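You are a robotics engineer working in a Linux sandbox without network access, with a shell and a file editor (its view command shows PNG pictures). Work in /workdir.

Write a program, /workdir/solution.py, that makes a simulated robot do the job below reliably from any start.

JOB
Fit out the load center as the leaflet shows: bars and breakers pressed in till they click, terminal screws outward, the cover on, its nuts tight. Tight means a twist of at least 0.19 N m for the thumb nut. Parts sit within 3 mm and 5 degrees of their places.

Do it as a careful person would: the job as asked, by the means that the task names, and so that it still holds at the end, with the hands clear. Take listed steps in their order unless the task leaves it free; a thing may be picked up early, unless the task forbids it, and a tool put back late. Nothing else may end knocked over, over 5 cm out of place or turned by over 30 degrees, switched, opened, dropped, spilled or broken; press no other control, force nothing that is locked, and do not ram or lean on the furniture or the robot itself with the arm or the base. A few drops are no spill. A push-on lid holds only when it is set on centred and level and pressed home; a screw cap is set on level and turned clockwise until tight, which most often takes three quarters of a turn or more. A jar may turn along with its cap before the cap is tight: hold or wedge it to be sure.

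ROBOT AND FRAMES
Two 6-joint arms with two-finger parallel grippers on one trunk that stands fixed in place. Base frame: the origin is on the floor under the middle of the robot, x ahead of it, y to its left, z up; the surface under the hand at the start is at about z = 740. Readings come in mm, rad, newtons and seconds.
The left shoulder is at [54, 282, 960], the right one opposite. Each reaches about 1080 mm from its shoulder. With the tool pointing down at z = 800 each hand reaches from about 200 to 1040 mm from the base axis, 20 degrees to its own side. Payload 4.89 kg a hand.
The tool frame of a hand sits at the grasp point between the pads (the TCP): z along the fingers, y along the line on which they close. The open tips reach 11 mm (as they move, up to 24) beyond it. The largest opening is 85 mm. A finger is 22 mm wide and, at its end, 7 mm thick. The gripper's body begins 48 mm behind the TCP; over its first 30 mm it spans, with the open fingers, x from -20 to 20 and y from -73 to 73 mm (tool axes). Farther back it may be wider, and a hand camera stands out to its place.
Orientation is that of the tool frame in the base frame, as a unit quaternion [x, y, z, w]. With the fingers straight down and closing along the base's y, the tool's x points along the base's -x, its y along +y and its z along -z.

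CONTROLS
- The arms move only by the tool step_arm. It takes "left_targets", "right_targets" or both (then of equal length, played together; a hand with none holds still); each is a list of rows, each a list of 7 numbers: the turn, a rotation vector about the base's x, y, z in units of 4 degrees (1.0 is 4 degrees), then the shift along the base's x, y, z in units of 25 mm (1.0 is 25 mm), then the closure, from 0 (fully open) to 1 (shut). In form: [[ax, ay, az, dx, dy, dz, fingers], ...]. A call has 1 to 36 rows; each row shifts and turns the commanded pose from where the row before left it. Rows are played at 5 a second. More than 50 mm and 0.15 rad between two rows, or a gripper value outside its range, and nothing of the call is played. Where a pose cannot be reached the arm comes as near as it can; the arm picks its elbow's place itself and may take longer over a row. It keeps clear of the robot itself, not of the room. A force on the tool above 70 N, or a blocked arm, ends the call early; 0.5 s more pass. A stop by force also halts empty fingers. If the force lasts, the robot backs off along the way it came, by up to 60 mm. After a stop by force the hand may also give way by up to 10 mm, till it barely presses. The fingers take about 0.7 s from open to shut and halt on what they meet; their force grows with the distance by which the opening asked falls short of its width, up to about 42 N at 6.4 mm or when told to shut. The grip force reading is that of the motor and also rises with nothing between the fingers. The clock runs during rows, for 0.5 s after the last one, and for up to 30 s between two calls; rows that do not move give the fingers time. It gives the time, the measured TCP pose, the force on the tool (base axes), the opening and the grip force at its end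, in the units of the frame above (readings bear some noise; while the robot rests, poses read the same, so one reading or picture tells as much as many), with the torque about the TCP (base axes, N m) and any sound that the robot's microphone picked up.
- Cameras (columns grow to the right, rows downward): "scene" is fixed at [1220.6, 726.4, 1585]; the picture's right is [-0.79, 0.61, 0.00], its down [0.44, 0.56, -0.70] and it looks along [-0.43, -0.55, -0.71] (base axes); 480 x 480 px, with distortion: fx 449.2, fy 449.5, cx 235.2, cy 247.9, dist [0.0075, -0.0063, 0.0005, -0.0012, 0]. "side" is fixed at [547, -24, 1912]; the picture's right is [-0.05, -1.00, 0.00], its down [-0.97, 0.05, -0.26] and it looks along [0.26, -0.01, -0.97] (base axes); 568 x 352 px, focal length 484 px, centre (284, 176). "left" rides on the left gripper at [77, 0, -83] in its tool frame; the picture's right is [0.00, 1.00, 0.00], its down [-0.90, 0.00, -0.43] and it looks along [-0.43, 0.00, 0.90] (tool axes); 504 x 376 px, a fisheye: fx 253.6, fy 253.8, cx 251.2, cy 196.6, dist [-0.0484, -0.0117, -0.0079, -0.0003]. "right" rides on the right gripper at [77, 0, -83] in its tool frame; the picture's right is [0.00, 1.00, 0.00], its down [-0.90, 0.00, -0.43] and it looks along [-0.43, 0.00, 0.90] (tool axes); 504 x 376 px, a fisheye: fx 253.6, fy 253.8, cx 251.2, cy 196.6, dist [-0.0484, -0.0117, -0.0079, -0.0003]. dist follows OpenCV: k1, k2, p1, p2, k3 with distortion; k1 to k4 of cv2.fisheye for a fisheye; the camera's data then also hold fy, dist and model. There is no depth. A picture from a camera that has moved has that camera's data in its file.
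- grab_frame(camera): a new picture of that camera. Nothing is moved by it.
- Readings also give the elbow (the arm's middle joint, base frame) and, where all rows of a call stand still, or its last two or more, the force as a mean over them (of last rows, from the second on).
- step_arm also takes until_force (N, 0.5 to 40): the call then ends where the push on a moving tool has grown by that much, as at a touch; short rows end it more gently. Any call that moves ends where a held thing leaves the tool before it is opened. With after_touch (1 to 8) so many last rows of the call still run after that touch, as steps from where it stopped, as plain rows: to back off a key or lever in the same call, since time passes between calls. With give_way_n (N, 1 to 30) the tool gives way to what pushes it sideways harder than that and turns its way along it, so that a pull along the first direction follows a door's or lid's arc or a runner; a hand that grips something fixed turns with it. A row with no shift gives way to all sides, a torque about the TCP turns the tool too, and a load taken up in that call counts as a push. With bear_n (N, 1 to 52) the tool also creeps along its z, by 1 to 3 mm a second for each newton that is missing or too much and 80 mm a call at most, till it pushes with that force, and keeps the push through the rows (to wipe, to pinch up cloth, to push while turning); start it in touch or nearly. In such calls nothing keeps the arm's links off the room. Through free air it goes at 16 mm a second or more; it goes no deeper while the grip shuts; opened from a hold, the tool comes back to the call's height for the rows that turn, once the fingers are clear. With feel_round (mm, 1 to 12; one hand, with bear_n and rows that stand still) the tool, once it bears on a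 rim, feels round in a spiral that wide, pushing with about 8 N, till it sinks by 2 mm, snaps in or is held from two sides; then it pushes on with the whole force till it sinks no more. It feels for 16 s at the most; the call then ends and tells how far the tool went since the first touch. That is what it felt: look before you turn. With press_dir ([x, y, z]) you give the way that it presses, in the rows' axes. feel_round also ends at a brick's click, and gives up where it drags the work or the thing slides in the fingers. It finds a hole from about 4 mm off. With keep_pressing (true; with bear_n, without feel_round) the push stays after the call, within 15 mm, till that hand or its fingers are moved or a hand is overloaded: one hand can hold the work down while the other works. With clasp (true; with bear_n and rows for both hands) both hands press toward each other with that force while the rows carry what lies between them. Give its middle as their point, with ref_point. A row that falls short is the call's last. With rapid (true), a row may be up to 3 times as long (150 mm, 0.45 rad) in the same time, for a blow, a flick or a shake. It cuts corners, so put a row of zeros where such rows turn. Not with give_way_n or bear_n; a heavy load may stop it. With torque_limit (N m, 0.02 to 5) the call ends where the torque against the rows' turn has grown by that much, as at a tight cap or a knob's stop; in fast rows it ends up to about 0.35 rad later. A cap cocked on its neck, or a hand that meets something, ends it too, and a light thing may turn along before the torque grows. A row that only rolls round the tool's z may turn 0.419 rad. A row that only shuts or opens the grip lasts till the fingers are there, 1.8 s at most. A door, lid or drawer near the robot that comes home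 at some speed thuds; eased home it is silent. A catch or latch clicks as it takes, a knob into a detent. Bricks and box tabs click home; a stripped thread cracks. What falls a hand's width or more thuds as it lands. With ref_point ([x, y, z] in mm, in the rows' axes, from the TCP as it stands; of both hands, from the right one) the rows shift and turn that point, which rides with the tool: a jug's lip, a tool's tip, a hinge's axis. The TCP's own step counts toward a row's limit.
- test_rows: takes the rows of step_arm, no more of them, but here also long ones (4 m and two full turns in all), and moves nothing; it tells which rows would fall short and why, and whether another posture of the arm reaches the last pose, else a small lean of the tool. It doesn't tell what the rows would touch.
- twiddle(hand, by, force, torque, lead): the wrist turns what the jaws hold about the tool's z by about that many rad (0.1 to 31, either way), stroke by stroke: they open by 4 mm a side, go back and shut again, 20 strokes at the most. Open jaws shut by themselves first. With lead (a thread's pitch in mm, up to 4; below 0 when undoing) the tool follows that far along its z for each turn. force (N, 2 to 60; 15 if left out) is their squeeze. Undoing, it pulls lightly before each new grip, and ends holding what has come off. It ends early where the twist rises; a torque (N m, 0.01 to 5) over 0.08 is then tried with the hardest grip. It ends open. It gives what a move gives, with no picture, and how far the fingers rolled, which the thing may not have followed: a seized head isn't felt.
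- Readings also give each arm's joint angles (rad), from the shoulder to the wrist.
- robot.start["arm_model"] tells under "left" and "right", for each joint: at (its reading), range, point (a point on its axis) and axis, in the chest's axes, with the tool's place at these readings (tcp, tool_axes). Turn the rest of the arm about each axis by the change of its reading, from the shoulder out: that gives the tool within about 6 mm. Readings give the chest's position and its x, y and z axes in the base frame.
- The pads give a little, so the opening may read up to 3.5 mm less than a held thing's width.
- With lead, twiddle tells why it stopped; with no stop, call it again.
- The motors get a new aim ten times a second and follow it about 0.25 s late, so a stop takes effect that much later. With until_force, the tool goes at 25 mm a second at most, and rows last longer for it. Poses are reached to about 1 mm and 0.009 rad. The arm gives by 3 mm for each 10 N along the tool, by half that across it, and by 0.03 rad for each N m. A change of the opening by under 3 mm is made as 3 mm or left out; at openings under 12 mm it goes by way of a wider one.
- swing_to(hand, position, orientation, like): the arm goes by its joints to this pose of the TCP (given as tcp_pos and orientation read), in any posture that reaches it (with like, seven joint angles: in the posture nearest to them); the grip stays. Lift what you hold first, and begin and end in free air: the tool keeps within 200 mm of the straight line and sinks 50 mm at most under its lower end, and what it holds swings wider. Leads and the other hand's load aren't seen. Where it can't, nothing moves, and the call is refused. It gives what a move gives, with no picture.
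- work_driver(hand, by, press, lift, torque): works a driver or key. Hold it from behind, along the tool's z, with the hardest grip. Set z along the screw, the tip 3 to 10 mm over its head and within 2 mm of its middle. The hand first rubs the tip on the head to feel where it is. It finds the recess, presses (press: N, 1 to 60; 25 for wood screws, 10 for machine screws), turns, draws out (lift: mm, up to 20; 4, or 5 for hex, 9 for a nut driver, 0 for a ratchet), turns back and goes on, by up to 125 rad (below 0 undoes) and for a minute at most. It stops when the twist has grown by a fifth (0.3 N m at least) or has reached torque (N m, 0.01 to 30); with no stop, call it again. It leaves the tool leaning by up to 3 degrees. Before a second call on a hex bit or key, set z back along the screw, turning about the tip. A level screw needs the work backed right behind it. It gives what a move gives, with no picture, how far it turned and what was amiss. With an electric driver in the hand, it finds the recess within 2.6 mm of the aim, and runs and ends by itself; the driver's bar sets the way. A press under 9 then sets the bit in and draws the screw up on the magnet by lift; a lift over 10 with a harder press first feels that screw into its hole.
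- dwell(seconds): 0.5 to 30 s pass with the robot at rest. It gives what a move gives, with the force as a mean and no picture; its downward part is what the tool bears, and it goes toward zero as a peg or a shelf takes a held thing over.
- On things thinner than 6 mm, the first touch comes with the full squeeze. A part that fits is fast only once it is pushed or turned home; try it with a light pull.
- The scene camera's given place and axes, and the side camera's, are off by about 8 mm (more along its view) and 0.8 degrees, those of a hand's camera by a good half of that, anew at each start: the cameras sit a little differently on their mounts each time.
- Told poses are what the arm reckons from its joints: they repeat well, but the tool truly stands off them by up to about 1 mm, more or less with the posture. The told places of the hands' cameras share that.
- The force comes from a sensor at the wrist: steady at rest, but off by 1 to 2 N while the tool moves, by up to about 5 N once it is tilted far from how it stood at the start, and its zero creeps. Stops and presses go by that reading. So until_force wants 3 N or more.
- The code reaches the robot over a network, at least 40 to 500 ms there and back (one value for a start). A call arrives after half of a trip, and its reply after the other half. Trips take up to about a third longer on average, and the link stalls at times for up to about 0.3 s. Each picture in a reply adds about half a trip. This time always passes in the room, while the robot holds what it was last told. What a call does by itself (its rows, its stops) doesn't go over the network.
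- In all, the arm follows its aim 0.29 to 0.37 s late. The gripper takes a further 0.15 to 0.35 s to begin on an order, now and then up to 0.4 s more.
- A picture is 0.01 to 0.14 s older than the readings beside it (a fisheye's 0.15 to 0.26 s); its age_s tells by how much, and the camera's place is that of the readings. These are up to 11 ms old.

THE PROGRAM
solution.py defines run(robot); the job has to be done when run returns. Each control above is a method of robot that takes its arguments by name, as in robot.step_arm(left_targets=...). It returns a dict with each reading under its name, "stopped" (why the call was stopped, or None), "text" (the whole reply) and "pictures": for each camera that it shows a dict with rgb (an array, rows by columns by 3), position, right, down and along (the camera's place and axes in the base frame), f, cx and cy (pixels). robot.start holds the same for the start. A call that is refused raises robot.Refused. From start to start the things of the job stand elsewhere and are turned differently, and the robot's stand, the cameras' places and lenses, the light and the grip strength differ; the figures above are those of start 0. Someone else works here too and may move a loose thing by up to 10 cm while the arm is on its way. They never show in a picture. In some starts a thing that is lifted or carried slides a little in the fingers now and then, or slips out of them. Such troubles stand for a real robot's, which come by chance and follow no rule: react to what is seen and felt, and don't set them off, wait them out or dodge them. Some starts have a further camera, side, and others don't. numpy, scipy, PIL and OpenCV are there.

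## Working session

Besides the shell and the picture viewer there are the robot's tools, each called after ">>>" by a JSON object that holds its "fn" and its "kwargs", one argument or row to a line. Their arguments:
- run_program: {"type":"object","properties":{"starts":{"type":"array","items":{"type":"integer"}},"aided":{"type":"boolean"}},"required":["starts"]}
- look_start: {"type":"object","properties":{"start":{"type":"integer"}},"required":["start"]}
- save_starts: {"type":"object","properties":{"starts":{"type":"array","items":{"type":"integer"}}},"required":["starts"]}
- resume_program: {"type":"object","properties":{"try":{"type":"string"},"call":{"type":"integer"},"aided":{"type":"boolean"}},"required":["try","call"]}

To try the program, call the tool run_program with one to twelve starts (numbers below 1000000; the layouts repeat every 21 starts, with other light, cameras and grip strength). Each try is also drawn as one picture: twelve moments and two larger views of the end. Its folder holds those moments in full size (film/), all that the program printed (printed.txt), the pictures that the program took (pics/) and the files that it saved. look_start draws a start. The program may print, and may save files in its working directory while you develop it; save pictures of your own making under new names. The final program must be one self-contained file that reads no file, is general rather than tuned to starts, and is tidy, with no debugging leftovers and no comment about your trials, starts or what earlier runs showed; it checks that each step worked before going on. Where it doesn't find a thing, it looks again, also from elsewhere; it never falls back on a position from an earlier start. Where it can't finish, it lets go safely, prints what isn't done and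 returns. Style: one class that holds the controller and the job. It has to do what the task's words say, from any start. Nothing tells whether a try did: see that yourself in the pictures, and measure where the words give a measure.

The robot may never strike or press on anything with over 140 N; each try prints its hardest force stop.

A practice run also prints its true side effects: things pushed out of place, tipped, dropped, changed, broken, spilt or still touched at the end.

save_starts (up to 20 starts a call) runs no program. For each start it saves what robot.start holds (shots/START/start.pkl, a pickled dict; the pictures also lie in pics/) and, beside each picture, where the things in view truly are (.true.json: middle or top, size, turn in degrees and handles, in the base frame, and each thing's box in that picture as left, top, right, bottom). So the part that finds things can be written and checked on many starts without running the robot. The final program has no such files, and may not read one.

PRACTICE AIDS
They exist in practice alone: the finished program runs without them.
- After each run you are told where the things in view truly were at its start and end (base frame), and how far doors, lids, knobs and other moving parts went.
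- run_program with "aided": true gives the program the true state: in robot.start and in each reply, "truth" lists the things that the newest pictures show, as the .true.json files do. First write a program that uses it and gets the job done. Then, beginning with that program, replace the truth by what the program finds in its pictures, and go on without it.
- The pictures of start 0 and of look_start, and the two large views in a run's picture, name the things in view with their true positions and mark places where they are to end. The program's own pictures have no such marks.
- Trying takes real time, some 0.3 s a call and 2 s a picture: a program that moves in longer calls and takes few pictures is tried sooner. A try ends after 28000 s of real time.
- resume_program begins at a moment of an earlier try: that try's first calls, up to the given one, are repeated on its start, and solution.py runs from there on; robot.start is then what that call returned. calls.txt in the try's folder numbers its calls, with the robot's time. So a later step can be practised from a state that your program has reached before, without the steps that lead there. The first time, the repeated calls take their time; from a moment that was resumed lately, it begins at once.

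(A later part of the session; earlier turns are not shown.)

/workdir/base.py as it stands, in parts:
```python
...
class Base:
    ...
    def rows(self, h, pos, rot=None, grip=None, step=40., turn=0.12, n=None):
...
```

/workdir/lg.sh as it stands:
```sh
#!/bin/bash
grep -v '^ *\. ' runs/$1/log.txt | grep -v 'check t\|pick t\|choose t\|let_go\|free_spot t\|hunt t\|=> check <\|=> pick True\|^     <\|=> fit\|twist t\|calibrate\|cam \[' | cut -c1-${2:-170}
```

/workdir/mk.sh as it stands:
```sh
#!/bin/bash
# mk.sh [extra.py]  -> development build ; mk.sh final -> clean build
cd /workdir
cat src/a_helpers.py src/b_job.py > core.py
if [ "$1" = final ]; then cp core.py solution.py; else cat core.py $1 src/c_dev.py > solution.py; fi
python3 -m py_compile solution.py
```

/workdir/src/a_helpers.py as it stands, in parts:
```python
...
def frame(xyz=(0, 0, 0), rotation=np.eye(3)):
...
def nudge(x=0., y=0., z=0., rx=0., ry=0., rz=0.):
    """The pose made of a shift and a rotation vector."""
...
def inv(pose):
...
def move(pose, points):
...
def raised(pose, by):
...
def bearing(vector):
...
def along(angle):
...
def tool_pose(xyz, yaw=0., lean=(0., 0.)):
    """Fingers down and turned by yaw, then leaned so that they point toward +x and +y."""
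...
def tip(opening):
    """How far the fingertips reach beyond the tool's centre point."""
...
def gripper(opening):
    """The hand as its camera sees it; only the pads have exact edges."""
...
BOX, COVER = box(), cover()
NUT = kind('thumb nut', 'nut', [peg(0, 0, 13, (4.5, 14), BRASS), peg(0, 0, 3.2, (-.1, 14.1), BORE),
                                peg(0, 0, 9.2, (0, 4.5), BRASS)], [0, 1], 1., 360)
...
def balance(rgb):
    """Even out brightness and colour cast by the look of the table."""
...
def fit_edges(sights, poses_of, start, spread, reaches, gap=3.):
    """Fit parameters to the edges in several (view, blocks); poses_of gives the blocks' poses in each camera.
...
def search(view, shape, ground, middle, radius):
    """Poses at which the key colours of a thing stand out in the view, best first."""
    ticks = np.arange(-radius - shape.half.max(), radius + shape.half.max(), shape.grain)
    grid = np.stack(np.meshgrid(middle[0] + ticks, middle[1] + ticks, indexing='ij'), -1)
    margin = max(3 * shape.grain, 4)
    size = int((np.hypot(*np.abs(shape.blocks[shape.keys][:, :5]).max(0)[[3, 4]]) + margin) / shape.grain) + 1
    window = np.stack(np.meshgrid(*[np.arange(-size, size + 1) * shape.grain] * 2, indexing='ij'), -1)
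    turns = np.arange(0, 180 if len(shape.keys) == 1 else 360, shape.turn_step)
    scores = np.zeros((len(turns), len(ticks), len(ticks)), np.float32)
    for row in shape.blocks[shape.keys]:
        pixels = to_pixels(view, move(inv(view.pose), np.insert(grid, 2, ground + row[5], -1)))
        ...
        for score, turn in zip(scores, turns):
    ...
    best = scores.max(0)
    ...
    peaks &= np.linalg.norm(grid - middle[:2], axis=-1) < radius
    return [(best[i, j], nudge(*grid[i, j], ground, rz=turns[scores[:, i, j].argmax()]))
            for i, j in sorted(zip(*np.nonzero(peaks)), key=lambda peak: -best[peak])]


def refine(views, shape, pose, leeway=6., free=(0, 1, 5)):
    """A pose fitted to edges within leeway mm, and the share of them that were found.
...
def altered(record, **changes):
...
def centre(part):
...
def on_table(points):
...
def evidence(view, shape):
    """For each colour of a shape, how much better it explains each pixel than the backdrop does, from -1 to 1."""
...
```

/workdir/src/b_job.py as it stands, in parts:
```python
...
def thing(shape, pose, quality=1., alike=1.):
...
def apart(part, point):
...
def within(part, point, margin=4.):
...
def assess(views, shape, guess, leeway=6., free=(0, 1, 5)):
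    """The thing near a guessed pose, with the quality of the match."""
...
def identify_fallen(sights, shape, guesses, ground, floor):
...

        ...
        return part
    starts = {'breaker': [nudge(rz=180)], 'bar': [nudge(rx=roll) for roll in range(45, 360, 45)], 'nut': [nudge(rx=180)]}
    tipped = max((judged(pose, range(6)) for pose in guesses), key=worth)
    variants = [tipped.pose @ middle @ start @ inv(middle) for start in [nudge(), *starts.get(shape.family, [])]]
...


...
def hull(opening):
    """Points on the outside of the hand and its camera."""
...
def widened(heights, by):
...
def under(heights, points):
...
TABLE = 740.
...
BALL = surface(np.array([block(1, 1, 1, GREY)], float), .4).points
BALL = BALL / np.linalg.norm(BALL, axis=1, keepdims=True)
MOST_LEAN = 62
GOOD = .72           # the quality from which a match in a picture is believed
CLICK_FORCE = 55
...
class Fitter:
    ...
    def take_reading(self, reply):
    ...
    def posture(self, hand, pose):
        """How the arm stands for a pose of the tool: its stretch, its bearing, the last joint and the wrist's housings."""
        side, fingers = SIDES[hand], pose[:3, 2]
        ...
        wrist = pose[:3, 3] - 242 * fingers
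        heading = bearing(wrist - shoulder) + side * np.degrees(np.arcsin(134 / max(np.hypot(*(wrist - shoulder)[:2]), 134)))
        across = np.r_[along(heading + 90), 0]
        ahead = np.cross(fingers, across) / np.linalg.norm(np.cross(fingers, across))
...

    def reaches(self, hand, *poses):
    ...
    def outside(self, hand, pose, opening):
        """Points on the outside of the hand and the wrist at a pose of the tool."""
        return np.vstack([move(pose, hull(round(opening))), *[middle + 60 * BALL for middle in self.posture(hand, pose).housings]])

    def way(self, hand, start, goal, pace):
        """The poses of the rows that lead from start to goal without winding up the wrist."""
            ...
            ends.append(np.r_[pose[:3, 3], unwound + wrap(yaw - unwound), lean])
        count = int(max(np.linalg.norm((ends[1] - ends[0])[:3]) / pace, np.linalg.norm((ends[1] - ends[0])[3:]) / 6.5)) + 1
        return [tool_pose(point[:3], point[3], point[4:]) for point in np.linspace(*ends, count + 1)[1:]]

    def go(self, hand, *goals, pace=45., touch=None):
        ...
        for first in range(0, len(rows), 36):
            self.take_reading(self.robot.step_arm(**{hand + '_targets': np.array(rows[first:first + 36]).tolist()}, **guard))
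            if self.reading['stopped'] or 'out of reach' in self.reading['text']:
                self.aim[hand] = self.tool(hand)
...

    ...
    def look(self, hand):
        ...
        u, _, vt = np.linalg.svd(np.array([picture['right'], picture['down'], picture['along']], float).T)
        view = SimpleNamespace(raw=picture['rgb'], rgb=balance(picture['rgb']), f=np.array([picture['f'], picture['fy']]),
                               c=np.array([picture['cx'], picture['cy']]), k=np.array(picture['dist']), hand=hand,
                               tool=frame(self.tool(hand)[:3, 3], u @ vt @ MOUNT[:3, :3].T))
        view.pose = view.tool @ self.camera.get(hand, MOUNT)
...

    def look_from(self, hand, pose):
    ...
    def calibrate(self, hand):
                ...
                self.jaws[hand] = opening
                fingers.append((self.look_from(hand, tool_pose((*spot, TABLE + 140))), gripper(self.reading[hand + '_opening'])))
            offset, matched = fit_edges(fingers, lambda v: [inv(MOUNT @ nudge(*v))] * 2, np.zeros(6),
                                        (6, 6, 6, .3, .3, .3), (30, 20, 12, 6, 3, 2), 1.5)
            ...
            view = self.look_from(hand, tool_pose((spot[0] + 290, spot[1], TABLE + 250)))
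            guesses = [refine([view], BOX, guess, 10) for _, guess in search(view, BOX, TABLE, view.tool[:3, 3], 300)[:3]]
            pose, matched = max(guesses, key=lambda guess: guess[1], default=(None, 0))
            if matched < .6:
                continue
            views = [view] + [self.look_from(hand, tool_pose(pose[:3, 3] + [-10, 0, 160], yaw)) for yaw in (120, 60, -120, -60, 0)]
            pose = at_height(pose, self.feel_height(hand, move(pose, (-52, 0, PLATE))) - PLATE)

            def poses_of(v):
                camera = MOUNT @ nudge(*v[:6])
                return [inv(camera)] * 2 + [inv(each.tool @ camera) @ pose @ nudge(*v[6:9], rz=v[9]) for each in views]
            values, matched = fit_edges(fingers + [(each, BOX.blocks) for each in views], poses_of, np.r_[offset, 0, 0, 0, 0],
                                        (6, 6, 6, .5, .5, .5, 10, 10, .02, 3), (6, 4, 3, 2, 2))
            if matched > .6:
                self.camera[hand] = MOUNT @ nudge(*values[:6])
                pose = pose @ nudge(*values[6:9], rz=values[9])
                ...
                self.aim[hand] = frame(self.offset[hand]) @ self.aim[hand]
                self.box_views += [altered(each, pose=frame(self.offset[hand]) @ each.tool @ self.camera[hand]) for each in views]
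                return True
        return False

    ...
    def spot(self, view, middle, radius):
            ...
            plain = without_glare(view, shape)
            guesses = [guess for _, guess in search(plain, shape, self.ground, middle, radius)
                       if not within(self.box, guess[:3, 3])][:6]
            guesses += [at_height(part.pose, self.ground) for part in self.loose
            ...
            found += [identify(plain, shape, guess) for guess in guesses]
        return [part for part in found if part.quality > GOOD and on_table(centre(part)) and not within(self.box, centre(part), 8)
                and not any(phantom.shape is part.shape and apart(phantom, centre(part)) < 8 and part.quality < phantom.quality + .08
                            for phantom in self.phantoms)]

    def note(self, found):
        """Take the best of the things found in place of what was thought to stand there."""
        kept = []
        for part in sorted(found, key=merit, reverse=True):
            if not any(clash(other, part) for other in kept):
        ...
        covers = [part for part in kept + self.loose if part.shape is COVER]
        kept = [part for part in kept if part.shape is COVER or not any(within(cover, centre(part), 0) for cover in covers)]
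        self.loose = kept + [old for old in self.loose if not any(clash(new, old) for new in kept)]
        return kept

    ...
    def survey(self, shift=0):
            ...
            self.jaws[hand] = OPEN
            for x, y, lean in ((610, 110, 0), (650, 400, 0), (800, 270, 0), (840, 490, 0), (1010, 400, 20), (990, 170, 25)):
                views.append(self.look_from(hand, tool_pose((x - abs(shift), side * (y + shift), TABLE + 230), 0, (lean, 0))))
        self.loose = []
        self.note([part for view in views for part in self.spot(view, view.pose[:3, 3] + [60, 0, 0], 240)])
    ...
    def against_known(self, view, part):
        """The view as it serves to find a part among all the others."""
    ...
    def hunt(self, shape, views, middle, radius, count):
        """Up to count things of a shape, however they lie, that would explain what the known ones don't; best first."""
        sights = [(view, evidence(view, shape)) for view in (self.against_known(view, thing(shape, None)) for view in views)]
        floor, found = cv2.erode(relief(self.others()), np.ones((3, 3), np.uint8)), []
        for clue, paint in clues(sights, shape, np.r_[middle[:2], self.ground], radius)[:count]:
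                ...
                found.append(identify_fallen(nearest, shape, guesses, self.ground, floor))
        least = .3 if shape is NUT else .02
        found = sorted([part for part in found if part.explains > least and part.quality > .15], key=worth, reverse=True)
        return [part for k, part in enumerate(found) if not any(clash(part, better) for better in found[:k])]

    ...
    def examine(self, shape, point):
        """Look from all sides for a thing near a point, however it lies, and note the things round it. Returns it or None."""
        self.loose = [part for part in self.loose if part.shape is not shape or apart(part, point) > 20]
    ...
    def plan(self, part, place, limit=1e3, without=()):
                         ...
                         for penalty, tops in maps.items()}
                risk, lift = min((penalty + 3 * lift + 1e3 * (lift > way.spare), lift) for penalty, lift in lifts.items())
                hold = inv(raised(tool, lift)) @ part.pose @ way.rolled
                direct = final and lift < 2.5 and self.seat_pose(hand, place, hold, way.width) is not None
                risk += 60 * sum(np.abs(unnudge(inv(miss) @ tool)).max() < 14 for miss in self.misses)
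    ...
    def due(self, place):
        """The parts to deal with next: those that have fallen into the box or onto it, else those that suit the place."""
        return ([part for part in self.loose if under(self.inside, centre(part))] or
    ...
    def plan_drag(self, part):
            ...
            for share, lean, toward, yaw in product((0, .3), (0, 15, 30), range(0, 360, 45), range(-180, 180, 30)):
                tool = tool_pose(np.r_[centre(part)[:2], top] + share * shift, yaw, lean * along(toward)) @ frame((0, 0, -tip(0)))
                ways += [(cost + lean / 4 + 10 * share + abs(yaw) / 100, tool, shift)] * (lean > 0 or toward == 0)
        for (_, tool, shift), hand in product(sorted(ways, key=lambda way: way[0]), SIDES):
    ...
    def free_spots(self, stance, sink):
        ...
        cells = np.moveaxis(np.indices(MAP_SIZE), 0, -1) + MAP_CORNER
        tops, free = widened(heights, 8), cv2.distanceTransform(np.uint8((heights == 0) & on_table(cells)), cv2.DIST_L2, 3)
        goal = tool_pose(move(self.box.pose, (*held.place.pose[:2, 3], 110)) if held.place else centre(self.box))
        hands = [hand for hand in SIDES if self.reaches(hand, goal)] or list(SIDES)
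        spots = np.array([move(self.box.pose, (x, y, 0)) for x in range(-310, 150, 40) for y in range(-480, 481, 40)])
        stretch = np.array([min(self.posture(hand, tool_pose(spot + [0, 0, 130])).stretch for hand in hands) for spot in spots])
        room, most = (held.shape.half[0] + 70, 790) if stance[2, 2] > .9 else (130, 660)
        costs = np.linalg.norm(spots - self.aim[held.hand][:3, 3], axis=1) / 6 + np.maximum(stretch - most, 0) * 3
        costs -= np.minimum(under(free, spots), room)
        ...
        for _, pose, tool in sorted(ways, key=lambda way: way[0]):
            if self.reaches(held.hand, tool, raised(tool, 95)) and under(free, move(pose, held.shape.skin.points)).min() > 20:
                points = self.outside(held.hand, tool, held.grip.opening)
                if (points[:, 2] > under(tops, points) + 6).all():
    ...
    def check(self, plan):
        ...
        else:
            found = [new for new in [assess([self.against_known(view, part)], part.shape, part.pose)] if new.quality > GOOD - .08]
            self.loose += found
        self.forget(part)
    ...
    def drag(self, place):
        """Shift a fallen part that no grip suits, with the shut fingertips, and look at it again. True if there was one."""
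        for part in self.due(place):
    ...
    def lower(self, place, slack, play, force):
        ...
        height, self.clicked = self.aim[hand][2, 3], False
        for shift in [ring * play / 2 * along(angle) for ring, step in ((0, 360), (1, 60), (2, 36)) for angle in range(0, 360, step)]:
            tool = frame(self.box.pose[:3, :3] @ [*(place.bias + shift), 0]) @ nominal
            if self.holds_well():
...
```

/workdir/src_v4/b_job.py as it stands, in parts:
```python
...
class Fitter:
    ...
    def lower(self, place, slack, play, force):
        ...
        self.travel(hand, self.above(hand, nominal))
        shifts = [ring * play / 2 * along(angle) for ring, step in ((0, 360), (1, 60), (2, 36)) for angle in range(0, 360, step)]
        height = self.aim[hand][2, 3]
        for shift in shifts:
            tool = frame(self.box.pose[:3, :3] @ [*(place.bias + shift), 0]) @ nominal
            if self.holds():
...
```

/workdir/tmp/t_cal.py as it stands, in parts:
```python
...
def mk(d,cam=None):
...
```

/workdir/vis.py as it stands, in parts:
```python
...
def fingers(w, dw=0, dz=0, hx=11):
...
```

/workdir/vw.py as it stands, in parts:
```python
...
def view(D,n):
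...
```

```bash
cd /workdir && python3 - <<'E'
def sub(p, pairs):
    s=open(p).read()
    for a,b in pairs:
        assert s.count(a)==1,(a,s.count(a)); s=s.replace(a,b)
    open(p,'w').write(s)
sub('src/b_job.py',[
('''    starts = {'breaker': [nudge(rz=180)], 'bar': [nudge(rx=roll) for roll in range(45, 360, 45)], 'nut': [nudge(rx=180)]}
''','''    starts = {'breaker': [nudge(rz=180)], 'nut': [nudge(rx=180)],
              'bar': [nudge(rx=roll) for roll in range(45, 360, 45)]}
'''),
('''"""How the arm stands for a pose of the tool: its stretch, its bearing, the last joint and the wrist's housings."""''',
 '''"""How the arm stands for a pose of the tool: its stretch and heading, the wrist's housings and its roll."""'''),
('''        heading = bearing(wrist - shoulder) + side * np.degrees(np.arcsin(134 / max(np.hypot(*(wrist - shoulder)[:2]), 134)))
''','''        span = max(np.hypot(*(wrist - shoulder)[:2]), 134)
        heading = bearing(wrist - shoulder) + side * np.degrees(np.arcsin(134 / span))
'''),
('''        return np.vstack([move(pose, hull(round(opening))), *[middle + 60 * BALL for middle in self.posture(hand, pose).housings]])
''','''        housings = [middle + 60 * BALL for middle in self.posture(hand, pose).housings]
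        return np.vstack([move(pose, hull(round(opening))), *housings])
'''),
('''        count = int(max(np.linalg.norm((ends[1] - ends[0])[:3]) / pace, np.linalg.norm((ends[1] - ends[0])[3:]) / 6.5)) + 1
''','''        change = ends[1] - ends[0]
        count = int(max(np.linalg.norm(change[:3]) / pace, np.linalg.norm(change[3:]) / 6.5)) + 1
'''),
('''            self.take_reading(self.robot.step_arm(**{hand + '_targets': np.array(rows[first:first + 36]).tolist()}, **guard))
''','''            targets = {hand + '_targets': np.array(rows[first:first + 36]).tolist()}
            self.take_reading(self.robot.step_arm(**targets, **guard))
'''),
('''        view = SimpleNamespace(raw=picture['rgb'], rgb=balance(picture['rgb']), f=np.array([picture['f'], picture['fy']]),
                               c=np.array([picture['cx'], picture['cy']]), k=np.array(picture['dist']), hand=hand,
''','''        view = SimpleNamespace(raw=picture['rgb'], rgb=balance(picture['rgb']), k=np.array(picture['dist']),
                               f=np.array([picture['f'], picture['fy']]), c=np.array([picture['cx'], picture['cy']]),
'''),
('''                fingers.append((self.look_from(hand, tool_pose((*spot, TABLE + 140))), gripper(self.reading[hand + '_opening'])))
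''','''                view = self.look_from(hand, tool_pose((*spot, TABLE + 140)))
                fingers.append((view, gripper(self.reading[hand + '_opening'])))
'''),
('''            guesses = [refine([view], BOX, guess, 10) for _, guess in search(view, BOX, TABLE, view.tool[:3, 3], 300)[:3]]
''','''            guesses = [refine([view], BOX, guess, 10) for guess in search(view, BOX, TABLE, view.tool[:3, 3], 300)[:3]]
'''),
('''            views = [view] + [self.look_from(hand, tool_pose(pose[:3, 3] + [-10, 0, 160], yaw)) for yaw in (120, 60, -120, -60, 0)]
''','''            views = [view] + [self.look_from(hand, tool_pose(pose[:3, 3] + [-10, 0, 160], yaw))
                              for yaw in (120, 60, -120, -60, 0)]
'''),
('''                return [inv(camera)] * 2 + [inv(each.tool @ camera) @ pose @ nudge(*v[6:9], rz=v[9]) for each in views]
            values, matched = fit_edges(fingers + [(each, BOX.blocks) for each in views], poses_of, np.r_[offset, 0, 0, 0, 0],
                                        (6, 6, 6, .5, .5, .5, 10, 10, .02, 3), (6, 4, 3, 2, 2))
''','''                return [inv(camera)] * 2 + [inv(each.tool @ camera) @ pose @ nudge(*v[6:9], rz=v[9]) for each in views]
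            sights = fingers + [(each, BOX.blocks) for each in views]
            values, matched = fit_edges(sights, poses_of, np.r_[offset, 0, 0, 0, 0],
                                        (6, 6, 6, .5, .5, .5, 10, 10, .02, 3), (6, 4, 3, 2, 2))
'''),
('''                self.box_views += [altered(each, pose=frame(self.offset[hand]) @ each.tool @ self.camera[hand]) for each in views]
''','''                self.box_views += [altered(each, pose=frame(self.offset[hand]) @ each.tool @ self.camera[hand])
                                   for each in views]
'''),
('''            guesses = [guess for _, guess in search(plain, shape, self.ground, middle, radius)
''','''            guesses = [guess for guess in search(plain, shape, self.ground, middle, radius)
'''),
('''        return [part for part in found if part.quality > GOOD and on_table(centre(part)) and not within(self.box, centre(part), 8)
                and not any(phantom.shape is part.shape and apart(phantom, centre(part)) < 8 and part.quality < phantom.quality + .08
                            for phantom in self.phantoms)]
''','''        return [part for part in found if part.quality > GOOD and on_table(centre(part))
                and not within(self.box, centre(part), 8) and not self.is_phantom(part)]

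    def is_phantom(self, part):
        """Whether as good a match at this spot has already proved to be nothing."""
        return any(phantom.shape is part.shape and apart(phantom, centre(part)) < 8
                   and part.quality < phantom.quality + .08 for phantom in self.phantoms)
'''),
('''        kept = [part for part in kept if part.shape is COVER or not any(within(cover, centre(part), 0) for cover in covers)]
''','''        kept = [part for part in kept
                if part.shape is COVER or not any(within(lid, centre(part), 0) for lid in covers)]
'''),
('''            for x, y, lean in ((610, 110, 0), (650, 400, 0), (800, 270, 0), (840, 490, 0), (1010, 400, 20), (990, 170, 25)):
                views.append(self.look_from(hand, tool_pose((x - abs(shift), side * (y + shift), TABLE + 230), 0, (lean, 0))))
''','''            for x, y, lean in LOOKOUTS:
                pose = tool_pose((x - abs(shift), side * (y + shift), TABLE + 230), 0, (lean, 0))
                views.append(self.look_from(hand, pose))
'''),
('''MOST_LEAN = 62
''','''LOOKOUTS = (610, 110, 0), (650, 400, 0), (800, 270, 0), (840, 490, 0), (1010, 400, 20), (990, 170, 25)   # x, y, lean
MOST_LEAN = 62
'''),
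('''        sights = [(view, evidence(view, shape)) for view in (self.against_known(view, thing(shape, None)) for view in views)]
''','''        views = [self.against_known(view, thing(shape, None)) for view in views]
        sights = [(view, evidence(view, shape)) for view in views]
'''),
('''        least = .3 if shape is NUT else .02
        found = sorted([part for part in found if part.explains > least and part.quality > .15], key=worth, reverse=True)
''','''        found = [part for part in found if part.explains > (.3 if shape is NUT else .02) and part.quality > .15]
        found.sort(key=worth, reverse=True)
'''),
('''"""Look from all sides for a thing near a point, however it lies, and note the things round it. Returns it or None."""''',
 '''"""The thing near a point, however it lies, by looks from all sides; or None. Notes the things round it too."""'''),
('''                risk, lift = min((penalty + 3 * lift + 1e3 * (lift > way.spare), lift) for penalty, lift in lifts.items())
''','''                risk, lift = min((penalty + 3 * lift + 1e3 * (lift > way.spare), lift)
                                 for penalty, lift in lifts.items())
'''),
('''"""The parts to deal with next: those that have fallen into the box or onto it, else those that suit the place."""''',
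 '''"""The parts to deal with next: those that have fallen into or onto the box, else those for the place."""'''),
('''                tool = tool_pose(np.r_[centre(part)[:2], top] + share * shift, yaw, lean * along(toward)) @ frame((0, 0, -tip(0)))
''','''                point = np.r_[centre(part)[:2], top] + share * shift
                tool = tool_pose(point, yaw, lean * along(toward)) @ frame((0, 0, -tip(0)))
'''),
('''        tops, free = widened(heights, 8), cv2.distanceTransform(np.uint8((heights == 0) & on_table(cells)), cv2.DIST_L2, 3)
''','''        tops = widened(heights, 8)
        free = cv2.distanceTransform(np.uint8((heights == 0) & on_table(cells)), cv2.DIST_L2, 3)
'''),
('''        stretch = np.array([min(self.posture(hand, tool_pose(spot + [0, 0, 130])).stretch for hand in hands) for spot in spots])
''','''        stretch = np.array([min(self.posture(hand, tool_pose(spot + [0, 0, 130])).stretch for hand in hands)
                            for spot in spots])
'''),
('''            if self.reaches(held.hand, tool, raised(tool, 95)) and under(free, move(pose, held.shape.skin.points)).min() > 20:
''','''            if (self.reaches(held.hand, tool, raised(tool, 95))
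                    and under(free, move(pose, held.shape.skin.points)).min() > 20):
'''),
('''            found = [new for new in [assess([self.against_known(view, part)], part.shape, part.pose)] if new.quality > GOOD - .08]
''','''            new = assess([self.against_known(view, part)], part.shape, part.pose)
            found = [new] if new.quality > GOOD - .08 else []
'''),
('''"""Shift a fallen part that no grip suits, with the shut fingertips, and look at it again. True if there was one."""''',
 '''"""With shut fingertips, shift a fallen part that no grip suits and look at it again. True if it did."""'''),
('''        for shift in [ring * play / 2 * along(angle) for ring, step in ((0, 360), (1, 60), (2, 36)) for angle in range(0, 360, step)]:
''','''        shifts = [ring * play / 2 * along(angle)
                  for ring, step in ((0, 360), (1, 60), (2, 36)) for angle in range(0, 360, step)]
        for shift in shifts:
'''),
])
sub('src/a_helpers.py',[
('''    return [(best[i, j], nudge(*grid[i, j], ground, rz=turns[scores[:, i, j].argmax()]))
''','''    return [nudge(*grid[i, j], ground, rz=turns[scores[:, i, j].argmax()])
'''),
])
E
awk 'length>120 {print FILENAME":"FNR": "$0}' src/a_helpers.py src/b_job.py; grep -n "\.hand\b" src/*.py | grep -v "held\.hand\|plan\.hand\|last\.hand"; grep -n "search(" src/*.py vw.py tmp/t_*.py; cat vw.py; ./mk.sh final
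```

```text
src/c_dev.py:12:        if hasattr(x, 'direct'): return '<%s %s direct=%s cost=%.0f w=%.0f roll=%d %s>' % (x.hand, _fmt(x.part), x.direct, x.cost, x.grip.width, x.grip.roll, _fmt(x.tool))
src/a_helpers.py:402:def search(view, shape, ground, middle, radius):
src/b_job.py:387:            guesses = [refine([view], BOX, guess, 10) for guess in search(view, BOX, TABLE, view.tool[:3, 3], 300)[:3]]
src/b_job.py:444:            guesses = [guess for guess in search(plain, shape, self.ground, middle, radius)
tmp/t_cal.py:21:        c=search(hv,BOX,740,np.array([820,0]),200); T=c[0][1]
tmp/t_det.py:23:            for sc,g in search(v,sh,Bx[2,3],mid,280)[:6]:
tmp/t_reg.py:24:            for sc,g in search(v,sh,740,mid,240)[:6]:
"""vw.py run_dir n n n ... : montage of the program's views (with the held model drawn)"""
import sys,pickle; from core import *
from tools import montage
KINDS={k.name:k for k in (NEUTRAL,GROUND,MAIN,DOUBLE,B15,B20,TANDEM,COVER,NUT)}
def load(d):
    D=pickle.load(open(d+'/views.pkl','rb')); return D
def fitter(D,done=0):
    f=Fitter.__new__(Fitter); f.robot=SimpleNamespace(start={'chest position':[0,0,960]}); f.loose=[]; f.phantoms=[]; f.misses=[]; f.todo=list(LEAFLET)[done:]; f.grips={}; f.held=None; f.memories=[]; f.jaws=dict.fromkeys(SIDES,OPEN)
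    f.box=thing(BOX,D['box'] if 'offset' in D else D['box']['left']); f.ground=f.box.pose[2,3]; f.camera=D['camera']; return f
def view(D,n):
    d=D['views'][n]; v=SimpleNamespace(**d); v.raw=d.get('raw',d.get('rgb')); v.rgb=balance(v.raw); v.cam=D['camera'][v.hand]; v.tool=v.tool if 'offset' in D else frame((D['box']['left']-D['box'][v.hand])[:3,3])@v.tool; v.pose=v.tool@v.cam; v.free=free_pixels(v,v.cam,v.w); v.behind=np.tile(np.float32([*TAN,1e4]),(*v.free.shape,1)); return v
def remember(f,run):
    D=load(run); V=[view(D,n) for n in range(16,28)]; c='tmp/loose_%s.pkl'%run.split('/')[-1]
    import os
    if not os.path.exists(c):
        g=fitter(D); g.note([p for v in V for p in g.spot(v,v.pose[:3,3]+[60,0,0],240)]); pickle.dump([(p.shape.name,p.pose,p.quality,p.alike) for p in g.loose],open(c,'wb'))
    f.loose=[thing(KINDS[n],p,q,a) for n,p,q,a in pickle.load(open(c,'rb'))]
    f.memories=[with_backdrop(v,f.loose+[f.box],f.ground) for v in V+[view(D,n) for n in [*range(2,8),*range(10,16)]]]
def show(p): return '%s %s x%s up%s q %.2f a %.2f e %.2f'%(p.shape.name,centre(p).round(1),p.pose[:3,0].round(2).tolist(),p.pose[2,:3].round(2).tolist(),p.quality,p.alike,getattr(p,'explains',0))
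def crop(v,P,items,s=3,r=70):
    im=draw(v,[(b,inv(v.pose)@M,c) for b,M,c in items],s)[::-1,::-1]; c=(to_pixels(v,move(inv(v.pose),P))*s).astype(int); c=np.clip(c,0,np.array(im.shape[1::-1])-1); im=cv2.copyMakeBorder(im,r*s,r*s,r*s,r*s,0); return im[c[1]:c[1]+2*r*s,c[0]:c[0]+2*r*s][::-1,::-1].copy()
def draw(v,items=(),s=1.):
    im=cv2.resize(v.raw,None,fx=s,fy=s,interpolation=cv2.INTER_CUBIC)
    for blocks,M,col in items:
        P=outline(blocks,1.5)[0]; o=inv(M)[:3,3]; L=np.linalg.norm(P-o,axis=1); ok=cast(blocks,o,(P-o)/L[:,None])[0]>L-.3
        for p in ((to_pixels(v,move(M,P[ok]))+.5)*s).astype(int):
            if 0<=p[0]<im.shape[1] and 0<=p[1]<im.shape[0]: im[p[1],p[0]]=col
    return im[::-1,::-1,::-1].copy()
_mem={}
def state(run,D,h):
    """the fitter as it stood at hunt h"""
    H=D['hunts'][h]; f=fitter(D)
    if run not in _mem:
        c='/workdir/tmp/loose_%s.pkl'%run.split('/')[-1]; V=[view(D,n) for n in range(16,28)]
        import os
        if not os.path.exists(c):
            g=fitter(D); g.note([p for v in V for p in g.spot(v,v.pose[:3,3]+[60,0,0],240)]); pickle.dump([(p.shape.name,p.pose,p.quality,p.alike) for p in g.loose],open(c,'wb'))
        L=[thing(KINDS[n],p,q,a) for n,p,q,a in pickle.load(open(c,'rb'))]
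        _mem.clear(); _mem[run]=[with_backdrop(v,L+[f.box],f.ground) for v in V+[view(D,n) for n in [*range(2,8),*range(10,16)]]]
    f.memories=_mem[run]; f.todo=list(LEAFLET)[H['done']:]; f.loose=[thing(KINDS[n],p,q,a) for n,p,q,a in H['loose']]
    return f,KINDS[H['shape']],[view(D,n) for n in H['views']],H['args']
def truths(D,h,name):
    key={'main breaker':'main','red breaker':'double'}.get(name,'branch' if 'breaker' in name else name)
    T={}
    for n in D['hunts'][h]['views']:
        for t in D['views'][n]['truth'] or []:
            if key in t['name']: T[tuple(t['centre'])]=(t['yaw'],t['tilt'])
    return T
if __name__=='__main__':
    D=load(sys.argv[1]); ns=[int(x) for x in sys.argv[2:]]; ims=[]
    for n in ns:
        v=view(D,n); ims.append(draw(v,[(KINDS[v.held[0]].blocks,inv(v.cam)@v.held[1],(0,255,255))] if v.held else ()))
    montage(ims,'tmp/m1.png',min(3,len(ns)),labels=ns)
```

```bash
cd /workdir && cat > tmp/e_more.py <<'E'

DEV_MORE = ['drag', 'twist']; DEV_CAP = 6000
E
./mk.sh tmp/e_more.py && sed -i 's/for sc,g in search/for g in search/' tmp/t_reg.py
python3 -c "
import core"; diff <(python3 -c "print(open('core.py').read().count(chr(10)))") <(echo x)
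```

```text
1c1
< 1481
---
> x
```

>>> {"fn": "run_program", "kwargs": {
  "starts": [11,12]
}}

```text
start 11: the program ran to its end; ended at 1908 s after 641 calls; force stops 0; side effects: none; picture: runs/022_start11/film.png
truly, at the start (base frame, mm): panel cover middle [697.0, 415.0, 759.0], turned -100.0 degrees; double breaker middle [963.0, -232.0, 773.0], turned -89.0 degrees; branch breaker middle [840.0, -302.0, 773.0], turned -105.0 degrees; branch breaker middle [618.0, -279.0, 773.0], turned -120.0 degrees; branch breaker middle [840.0, -398.0, 773.0], turned -90.0 degrees; branch breaker middle [713.0, -202.0, 773.0], turned -101.0 degrees; branch breaker middle [656.0, -417.0, 773.0], turned -68.0 degrees; branch breaker middle [831.0, -223.0, 773.0], turned -82.0 degrees; double breaker middle [827.0, -470.0, 773.0], turned -75.0 degrees; branch breaker middle [724.0, -265.0, 773.0], turned -108.0 degrees; branch breaker middle [831.0, -352.0, 773.0], turned -90.0 degrees; main breaker middle [956.0, -373.0, 773.0], turned -98.0 degrees; neutral bar middle [932.0, 274.0, 750.0], turned -36.0 degrees; ground bar middle [965.0, 388.0, 750.0], turned -11.0 degrees; thumb nut middle [1014.0, 190.0, 747.0], turned -61.0 degrees; thumb nut middle [1024.0, 274.0, 747.0], turned -74.0 degrees
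truly, at the end (base frame, mm): panel cover middle [820.0, 0.0, 821.0], turned -90.0 degrees; double breaker middle [779.0, 0.0, 787.0], turned 90.0 degrees; branch breaker middle [861.0, -66.0, 787.0], turned -90.0 degrees; branch breaker middle [861.0, -13.0, 787.0], turned -90.0 degrees; branch breaker middle [861.0, -39.0, 787.0], turned -90.0 degrees; branch breaker middle [861.0, 13.0, 787.0], turned -90.0 degrees; branch breaker middle [779.0, 39.0, 787.0], turned 90.0 degrees; branch breaker middle [779.0, -39.0, 787.0], turned 90.0 degrees; double breaker middle [861.0, 52.0, 787.0], turned -90.0 degrees; branch breaker middle [779.0, -66.0, 787.0], turned 90.0 degrees; branch breaker middle [779.0, 65.0, 787.0], turned 90.0 degrees; main breaker middle [820.0, 122.0, 787.0], turned -90.0 degrees; neutral bar middle [820.0, -106.0, 781.0], turned -90.0 degrees; ground bar middle [820.0, -142.0, 781.0], turned 90.0 degrees; thumb nut middle [723.0, -152.0, 812.0], turned -98.0 degrees; thumb nut middle [917.0, -152.0, 812.0], turned -119.0 degrees
left 0 pics 67 cpu 127 real 1347

start 12: the program ran to its end; ended at 2231 s after 763 calls; force stops 0; side effects: none; picture: runs/022_start12/film.png
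truly, at the start (base frame, mm): panel cover middle [674.0, 364.0, 759.0], turned -94.0 degrees; double breaker middle [1034.0, -200.0, 773.0], turned -69.0 degrees; branch breaker middle [851.0, -297.0, 773.0], turned -97.0 degrees; branch breaker middle [620.0, -312.0, 773.0], turned -69.0 degrees; branch breaker middle [955.0, -411.0, 773.0], turned -72.0 degrees; branch breaker middle [697.0, -228.0, 773.0], turned -68.0 degrees; branch breaker middle [848.0, -457.0, 773.0], turned -92.0 degrees; branch breaker middle [843.0, -230.0, 773.0], turned -85.0 degrees; double breaker middle [1056.0, -350.0, 773.0], turned -116.0 degrees; branch breaker middle [741.0, -345.0, 773.0], turned -95.0 degrees; branch breaker middle [854.0, -372.0, 773.0], turned -102.0 degrees; main breaker middle [952.0, -281.0, 773.0], turned -86.0 degrees; neutral bar middle [925.0, 250.0, 750.0], turned 28.0 degrees; ground bar middle [848.0, 304.0, 750.0], turned -9.0 degrees; thumb nut middle [1021.0, 122.0, 747.0], turned -116.0 degrees; thumb nut middle [1031.0, 189.0, 747.0], turned -93.0 degrees
truly, at the end (base frame, mm): panel cover middle [820.0, 0.0, 821.0], turned -90.0 degrees; double breaker middle [861.0, 52.0, 787.0], turned -90.0 degrees; branch breaker middle [779.0, 65.0, 787.0], turned 90.0 degrees; branch breaker middle [861.0, -13.0, 787.0], turned -90.0 degrees; branch breaker middle [861.0, -39.0, 787.0], turned -90.0 degrees; branch breaker middle [861.0, 13.0, 787.0], turned -90.0 degrees; branch breaker middle [779.0, -66.0, 787.0], turned 90.0 degrees; branch breaker middle [779.0, -39.0, 787.0], turned 90.0 degrees; double breaker middle [779.0, 0.0, 787.0], turned 90.0 degrees; branch breaker middle [779.0, 39.0, 787.0], turned 90.0 degrees; branch breaker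 middle [861.0, -66.0, 787.0], turned -90.0 degrees; main breaker middle [820.0, 122.0, 787.0], turned -90.0 degrees; neutral bar middle [820.0, -106.0, 781.0], turned 90.0 degrees; ground bar middle [820.0, -142.0, 781.0], turned 90.0 degrees; thumb nut middle [723.0, -152.0, 812.0], turned 25.0 degrees; thumb nut middle [917.0, 152.0, 812.0], turned -114.0 degrees
left 0 pics 82 cpu 166 real 1613
```

```bash
cd /workdir && ./lg.sh 022_start11 150 | grep -v 'feel_height\|click_in t\|screw_on t\|twist' | cut -c1-150; echo ======; ./lg.sh 022_start12 150 | grep -v 'feel_height\|click_in t\|screw_on t\|twist' | cut -c1-150
```

```text
fit t113 call 58 <neutral bar [   0.  -106.    41.6    0. ] q=0.00>
 drag t113 call 58 <neutral bar [   0.  -106.    41.6    0. ] q=0.00>
 => drag False
 survey t113 call 58 0
 => choose <left <neutral bar [931.7 274.3 751.   53.8] q=0.95> direct=True cost=3 w=12 roll=0 [930.6 272.9 773.5  53.8   3.    4. ]>
 => click_in True
fit t253 call 123 <ground bar [   0.  -142.3   41.6    0. ] q=0.00>
 => choose <left <ground bar [965.4 388.4 751.   79. ] q=0.95> direct=True cost=46 w=12 roll=-25 [958.  395.4 774.   75.7  21.  -19.8]>
 => click_in True
fit t302 call 144 <main breaker [  0.  122.1  46.8   0. ] q=0.00>
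 => choose <right <main breaker [ 956.3 -373.1  773.2   -8.7] q=0.97> direct=True cost=5 w=51 roll=0 [ 952.  -372.4  795.    -8.7    9.9   -1.5]>
 => click_in True
fit t351 call 168 <red breaker [41.  52.4 46.8  0. ] q=0.00>
 => choose <right <red breaker [ 827.7 -469.8  773.2   14.7] q=0.94> direct=True cost=9 w=44 roll=0 [ 829.1 -475.3  810.6  -75.3   -3.8   14.5]>
 => click_in True
fit t396 call 193 <yellow breaker [41.  13.1 46.8  0. ] q=0.00>
 => choose <right <yellow breaker [ 713.9 -201.7  773.2  -11.2] q=0.88> direct=True cost=4 w=44 roll=0 [ 713.5 -203.4  809.3   78.8    1.     4.9]>
 => click_in True
fit t439 call 215 <blue breaker [ 41.  -13.1  46.8   0. ] q=0.00>
 => choose <right <blue breaker [ 617.4 -278.6  773.2  -29.4] q=0.94> direct=True cost=2 w=44 roll=0 [ 617.4 -278.6  808.4   60.6    0.     0. ]>
 => click_in True
fit t476 call 234 <white breaker [ 41.  -39.3  46.8   0. ] q=0.00>
 => choose <right <white breaker [ 840.1 -398.3  773.2   -0.3] q=0.86> direct=True cost=5 w=44 roll=0 [ 840.1 -398.3  808.4  -90.3   -0.    -0. ]>
 => click_in True
fit t521 call 257 <yellow breaker [ 41.  -65.5  46.8   0. ] q=0.00>
 => choose <right <yellow breaker [ 840.3 -302.1  773.2  -15.5] q=0.95> direct=True cost=5 w=44 roll=0 [ 840.3 -302.1  808.4   74.5    0.     0. ]>
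 => click_in True
fit t566 call 282 <yellow breaker [-41.   65.5  46.8 180. ] q=0.00>
 => choose <right <yellow breaker [ 831.4 -351.9  773.2    0.5] q=0.93> direct=True cost=5 w=44 roll=0 [ 831.4 -351.9  808.4  -89.5    0.    -0. ]>
 => click_in True
fit t615 call 307 <blue breaker [-41.   39.3  46.8 180. ] q=0.00>
 => choose <right <blue breaker [ 656.4 -417.7  773.2   21.5] q=0.96> direct=True cost=2 w=44 roll=0 [ 656.4 -417.7  808.4  -68.5    0.    -0. ]>
 => click_in True
fit t659 call 328 <red breaker [-41.   -0.   46.8 180. ] q=0.00>
 => choose <right <red breaker [ 963.8 -232.4  773.2    1.2] q=0.85> direct=False cost=103 w=51 roll=0 [ 961.6 -232.4  795.3    1.2    5.     0.1]>
 set_down t677 call 336
  => free_spot [ 907.5 -360.2  795.4    0.     5.     0. ]
 => set_down True
 => choose <right <red breaker [ 910.7 -360.2  773.2    0.2] q=1.00> direct=True cost=6 w=44 roll=0 [ 910.7 -360.2  808.4  -89.8   -0.    -0. ]>
 => click_in True
fit t735 call 367 <white breaker [-41.  -39.3  46.8 180. ] q=0.00>
 => choose <right <white breaker [ 831.2 -223.3  773.2    8.4] q=0.86> direct=True cost=5 w=44 roll=0 [ 831.2 -223.3  808.4  -81.6    0.    -0. ]>
 => click_in True
fit t780 call 389 <blue breaker [-41.  -65.5  46.8 180. ] q=0.00>
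 => choose <right <blue breaker [ 724.  -264.9  773.2  -17.2] q=0.94> direct=True cost=3 w=44 roll=0 [ 724.  -264.9  808.4   72.8    0.     0. ]>
 => click_in True
fit t821 call 411 <cover [ 0.   0.  78.8  0. ] q=0.00>
 => choose <left <cover [697.9 415.7 758.2  -9.9] q=1.00> direct=True cost=-1 w=12 roll=0 [697.9 415.7 778.4  80.1   0.    0. ]>
 put_cover_on t844 call 422
 => put_cover_on True
survey t914 call 457
    <thumb nut [1014.6  190.1  747.5    6.8] q=0.92>
    <thumb nut [1032.   340.2  747.5   -0. ] q=0.94>
    <thumb nut [1024.1  273.8  747.5    1.3] q=0.91>
    <thumb nut [907.9 347.1 747.5  -4.8] q=0.93>
fit t975 call 497 <thumb nut [-97.  152.   70.8   0. ] q=0.00>
 => choose <left <thumb nut [907.9 347.1 747.5  -4.8] q=0.93> direct=True cost=-0 w=26 roll=0 [907.9 347.1 768.5  10.2   0.    0. ]>
 => screw_on True
fit t1187 call 522 <thumb nut [  97.  -152.    70.8    0. ] q=0.00>
 => choose <left <thumb nut [1024.1  273.8  747.5    1.3] q=0.91> direct=False cost=110 w=26 roll=0 [1017.6  273.7  767.3    1.3   20.     0.4]>
 set_down t1204 call 530
  => free_spot [623.6 239.7 768.2  -0.   20.   -0. ]
 => set_down True
 => choose <right <thumb nut [631.  238.7 747.6   0.4] q=1.00> direct=True cost=-0 w=26 roll=0 [631.  238.7 768.6  45.4   0.    0. ]>
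 => screw_on True
fit t1433 call 562 <thumb nut [ 97.  152.   70.8   0. ] q=0.00>
 => choose <left <thumb nut [1031.8  340.3  747.5    4.7] q=0.93> direct=False cost=110 w=26 roll=0 [1025.3  339.8  767.3    4.7   19.9    1.6]>
 set_down t1457 call 573
  => free_spot [903.4 319.8 767.6   0.   20.    0. ]
 => set_down True
 => choose <left <thumb nut [910.1 320.2 747.6   0.1] q=1.00> direct=True cost=-0 w=26 roll=0 [910.1 320.2 768.6   0.1   0.    0. ]>
 => screw_on True
fit t1670 call 602 <thumb nut [ -97.  -152.    70.8    0. ] q=0.00>
 => choose <left <thumb nut [1014.4  190.9  747.5    6.3] q=0.94> direct=False cost=110 w=26 roll=0 [1007.9  191.9  767.3   -8.7   19.8   -3. ]>
 set_down t1686 call 610
  => free_spot [904.  281.4 767.9 -15.   19.3  -5.2]
 => set_down True
 => choose <left <thumb nut [909.5 279.9 747.6   0.1] q=1.00> direct=True cost=-0 w=26 roll=0 [909.5 279.9 768.6   0.1   0.    0. ]>
 => screw_on True
======
fit t113 call 58 <neutral bar [   0.  -106.    41.6    0. ] q=0.00>
 drag t113 call 58 <neutral bar [   0.  -106.    41.6    0. ] q=0.00>
 => drag False
 survey t113 call 58 0
 => choose <left <neutral bar [924.3 249.3 751.1 118.1] q=0.97> direct=True cost=3 w=12 roll=0 [923.4 250.9 773.5 -61.9   2.4  -4.4]>
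 => click_in True
fit t252 call 120 <ground bar [   0.  -142.3   41.6    0. ] q=0.00>
 => choose <left <ground bar [847.2 302.8 751.1  80.8] q=0.85> direct=True cost=39 w=12 roll=-25 [839.2 307.8 773.6  78.6  22.8 -14.1]>
 => click_in True
fit t303 call 143 <main breaker [  0.  122.1  46.8   0. ] q=0.00>
 => choose <right <main breaker [ 952.8 -280.6  773.2    3.5] q=0.97> direct=True cost=12 w=44 roll=0 [ 953.1 -286.3  810.7  -86.5   -0.9   15. ]>
 => click_in True
fit t356 call 169 <red breaker [41.  52.4 46.8  0. ] q=0.00>
 => choose <right <red breaker [1034.3 -200.   773.2   20.9] q=0.91> direct=False cost=113 w=51 roll=0 [1026.4 -203.   793.9   20.9   18.7    7.1]>
 set_down t377 call 179
  => free_spot [ 583.7 -125.   794.4   30.    17.3   10. ]
 => set_down True
 => choose <left <red breaker [ 591.2 -120.4  773.2   29.9] q=1.00> direct=True cost=2 w=44 roll=0 [ 591.2 -120.4  808.4  -60.1   -0.    -0. ]>
 => click_in True
fit t443 call 214 <yellow breaker [41.  13.1 46.8  0. ] q=0.00>
 => choose <right <yellow breaker [ 697.7 -228.2  773.2   22.6] q=0.95> direct=True cost=4 w=44 roll=0 [ 698.3 -229.8  809.3  -67.4   -1.9    4.6]>
 => click_in True
fit t490 call 239 <blue breaker [ 41.  -13.1  46.8   0. ] q=0.00>
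 => choose <right <blue breaker [ 619.9 -312.   773.2   20.9] q=0.96> direct=True cost=2 w=44 roll=0 [ 619.9 -312.   808.4  -69.1    0.    -0. ]>
 => click_in True
fit t534 call 264 <white breaker [ 41.  -39.3  46.8   0. ] q=0.00>
 => choose <right <white breaker [ 955.3 -411.1  773.2   17.5] q=0.90> direct=True cost=5 w=44 roll=0 [ 955.3 -411.1  808.4  -72.5    0.    -0. ]>
 => click_in True
fit t572 call 282 <yellow breaker [ 41.  -65.5  46.8   0. ] q=0.00>
 => choose <right <yellow breaker [ 853.7 -372.5  773.2  -11.5] q=0.94> direct=True cost=5 w=44 roll=0 [ 853.7 -372.5  808.4   78.5    0.     0. ]>
 => click_in True
fit t614 call 304 <yellow breaker [-41.   65.5  46.8 180. ] q=0.00>
 => choose <right <yellow breaker [ 851.1 -295.8  773.2   -7.9] q=0.92> direct=True cost=5 w=44 roll=0 [ 851.1 -295.8  808.4   82.1    0.     0. ]>
 => click_in True
fit t655 call 324 <blue breaker [-41.   39.3  46.8 180. ] q=0.00>
 => choose <right <blue breaker [ 740.9 -344.8  773.2   -5.1] q=0.94> direct=True cost=4 w=44 roll=0 [ 740.9 -344.8  808.4   84.9    0.     0. ]>
 => click_in True
fit t701 call 346 <red breaker [-41.   -0.   46.8 180. ] q=0.00>
 => choose <right <red breaker [1055.8 -350.1  773.2  -26.2] q=0.88> direct=False cost=119 w=51 roll=0 [1046.3 -345.5  793.1  -26.2   22.4  -11. ]>
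 set_down t724 call 356
  => free_spot [ 900.1 -359.9  792.5    0.    25.     0. ]
 => set_down True
 => choose <right <red breaker [ 911.9 -360.1  773.2   -0.2] q=1.00> direct=True cost=6 w=44 roll=0 [ 911.9 -360.1  808.4  -90.2   -0.    -0. ]>
 => click_in False
 recover t755 call 372
  examine t759 call 375 red breaker [ 907.4 -347.3  866.2]
    hunt# 0 [41, 42, 43]
   => hunt [<red breaker [ 933.4 -373.2  773.2  -14.1] q=0.97>a0.82 e0.57]
     truth []
  => examine <red breaker [ 933.4 -373.2  773.2  -14.1] q=0.97>a0.82 e0.57
 => choose <right <red breaker [ 933.4 -373.2  773.2  -14.1] q=0.97>a0.82 e0.57 direct=True cost=6 w=44 roll=0 [ 933.4 -373.2  808.4   75.9   -0.     
 => click_in True
fit t848 call 414 <white breaker [-41.  -39.3  46.8 180. ] q=0.00>
 => choose <right <white breaker [ 843.4 -229.6  773.2    5. ] q=0.94> direct=True cost=5 w=44 roll=0 [ 843.4 -229.6  808.4  -85.     0.    -0. ]>
 => click_in True
fit t892 call 439 <blue breaker [-41.  -65.5  46.8 180. ] q=0.00>
 => choose <right <blue breaker [ 847.5 -456.6  773.2   -2. ] q=0.93> direct=True cost=5 w=44 roll=0 [ 847.5 -456.6  808.4  -92.    -0.    -0. ]>
 => click_in True
fit t941 call 462 <cover [ 0.   0.  78.8  0. ] q=0.00>
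 => choose <left <cover [674.3 364.5 758.2  -3.9] q=0.99> direct=True cost=-1 w=12 roll=0 [674.3 364.5 778.5  86.1   0.    0. ]>
 put_cover_on t966 call 473
 => put_cover_on True
survey t1036 call 508
    <thumb nut [1030.8  188.3  747.5   -2.2] q=0.94>
    <thumb nut [1021.   122.   747.5   -3.8] q=0.94>
    <thumb nut [966.9 332.9 747.5   7.5] q=0.94>
    <thumb nut [906.3 409.9 747.5  -0. ] q=0.94>
fit t1099 call 548 <thumb nut [-97.  152.   70.8   0. ] q=0.00>
 => choose <left <thumb nut [906.3 409.9 747.5  -0. ] q=0.94> direct=True cost=-0 w=26 roll=0 [906.3 409.9 768.5  15.    0.    0. ]>
 => screw_on True
fit t1316 call 571 <thumb nut [  97.  -152.    70.8    0. ] q=0.00>
 => choose <left <thumb nut [968.1 334.3 747.5  -6.8] q=0.94> direct=False cost=102 w=26 roll=0 [964.8 333.8 768.2   8.2   9.9   1.4]>
 set_down t1334 call 579
  => free_spot [625.8 240.  769.3 -15.    9.7  -2.6]
 => set_down True
 => choose <right <thumb nut [630.  239.4 747.6 -30. ] q=1.00> direct=True cost=-0 w=26 roll=0 [630.  239.4 768.6  45.    0.    0. ]>
 => screw_on True
fit t1565 call 611 <thumb nut [ 97.  152.   70.8   0. ] q=0.00>
 => choose <left <thumb nut [1030.8  188.3  747.5   -2.2] q=0.94> direct=False cost=111 w=26 roll=0 [1024.6  190.2  767.3  -17.2   19.1   -5.9]>
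 set_down t1589 call 622
  => free_spot [902.5 281.9 767.8 -15.   19.3  -5.2]
 => set_down True
 => choose <left <thumb nut [909.  279.7 747.6   0.3] q=1.00> direct=True cost=-0 w=26 roll=0 [909.  279.7 768.6   0.3  -0.   -0. ]>
 => screw_on True
fit t1811 call 651 <thumb nut [ -97.  -152.    70.8    0. ] q=0.00>
 => choose <left <thumb nut [1020.6  122.8  747.5   -5.3] q=0.93> direct=False cost=134 w=26 roll=0 [1017.2  122.2  769.4 -170.3   29.6    5. ]>
 set_down t1834 call 661
  => free_spot [909.9 283.7 770.   75.   -7.8 -29. ]
 => set_down False
 recover t1838 call 662
  examine t1842 call 665 thumb nut [989.  164.5 816.2]
    hunt# 1 [71, 72, 73]
   => hunt [<thumb nut [1038.4   84.2  747.5 -121. ] up[0.0, 0.0, -1.0] q=0.97>a0.76 e0.83]
    hunt# 2 [74, 75, 76, 77]
   => hunt [<thumb nut [1038.1   83.8  747.5 -165.6] up[0.0, 0.0, -1.0] q=0.97>a0.77 e0.84]
     truth []
  => examine <thumb nut [1038.1   83.8  747.5 -165.6] up[0.0, 0.0, -1.0] q=0.97>a0.77 e0.84
 => choose <left <thumb nut [1038.1   83.8  747.5 -165.6] up[0.0, 0.0, -1.0] q=0.97>a0.77 e0.84 direct=False cost=370 w=26 roll=0 [1033.3   88.7  768.
 set_down t1921 call 698
  => free_spot [794.5 323.  768.3  30.  -34.6 -20. ]
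 => set_down True
 => choose <left <thumb nut [788.5 318.5 747.5  90.3] up[0.0, -0.0, -1.0] q=1.00> direct=False cost=266 w=26 roll=0 [788.5 331.5 762.3  90.3   0.3 -60
 set_down t1959 call 713
  => free_spot [776.2 312.4 766.9  30.   26.   15. ]
 => set_down True
 => choose <left <thumb nut [ 788.2  318.5  753.5 -172.3] up[1.0, 0.0, -0.0] q=1.00> direct=False cost=167 w=26 roll=0 [ 800.5  325.6  768.  -150.1  -
 set_down t1998 call 730
  => free_spot [795.3 331.1 764.4  60.  -25.  -43.3]
 => set_down True
 => choose <left <thumb nut [790.3 318.6 747.6  60.1] q=1.00> direct=True cost=-2 w=26 roll=0 [790.3 318.6 768.6   0.1   0.    0. ]>
 => screw_on True
```

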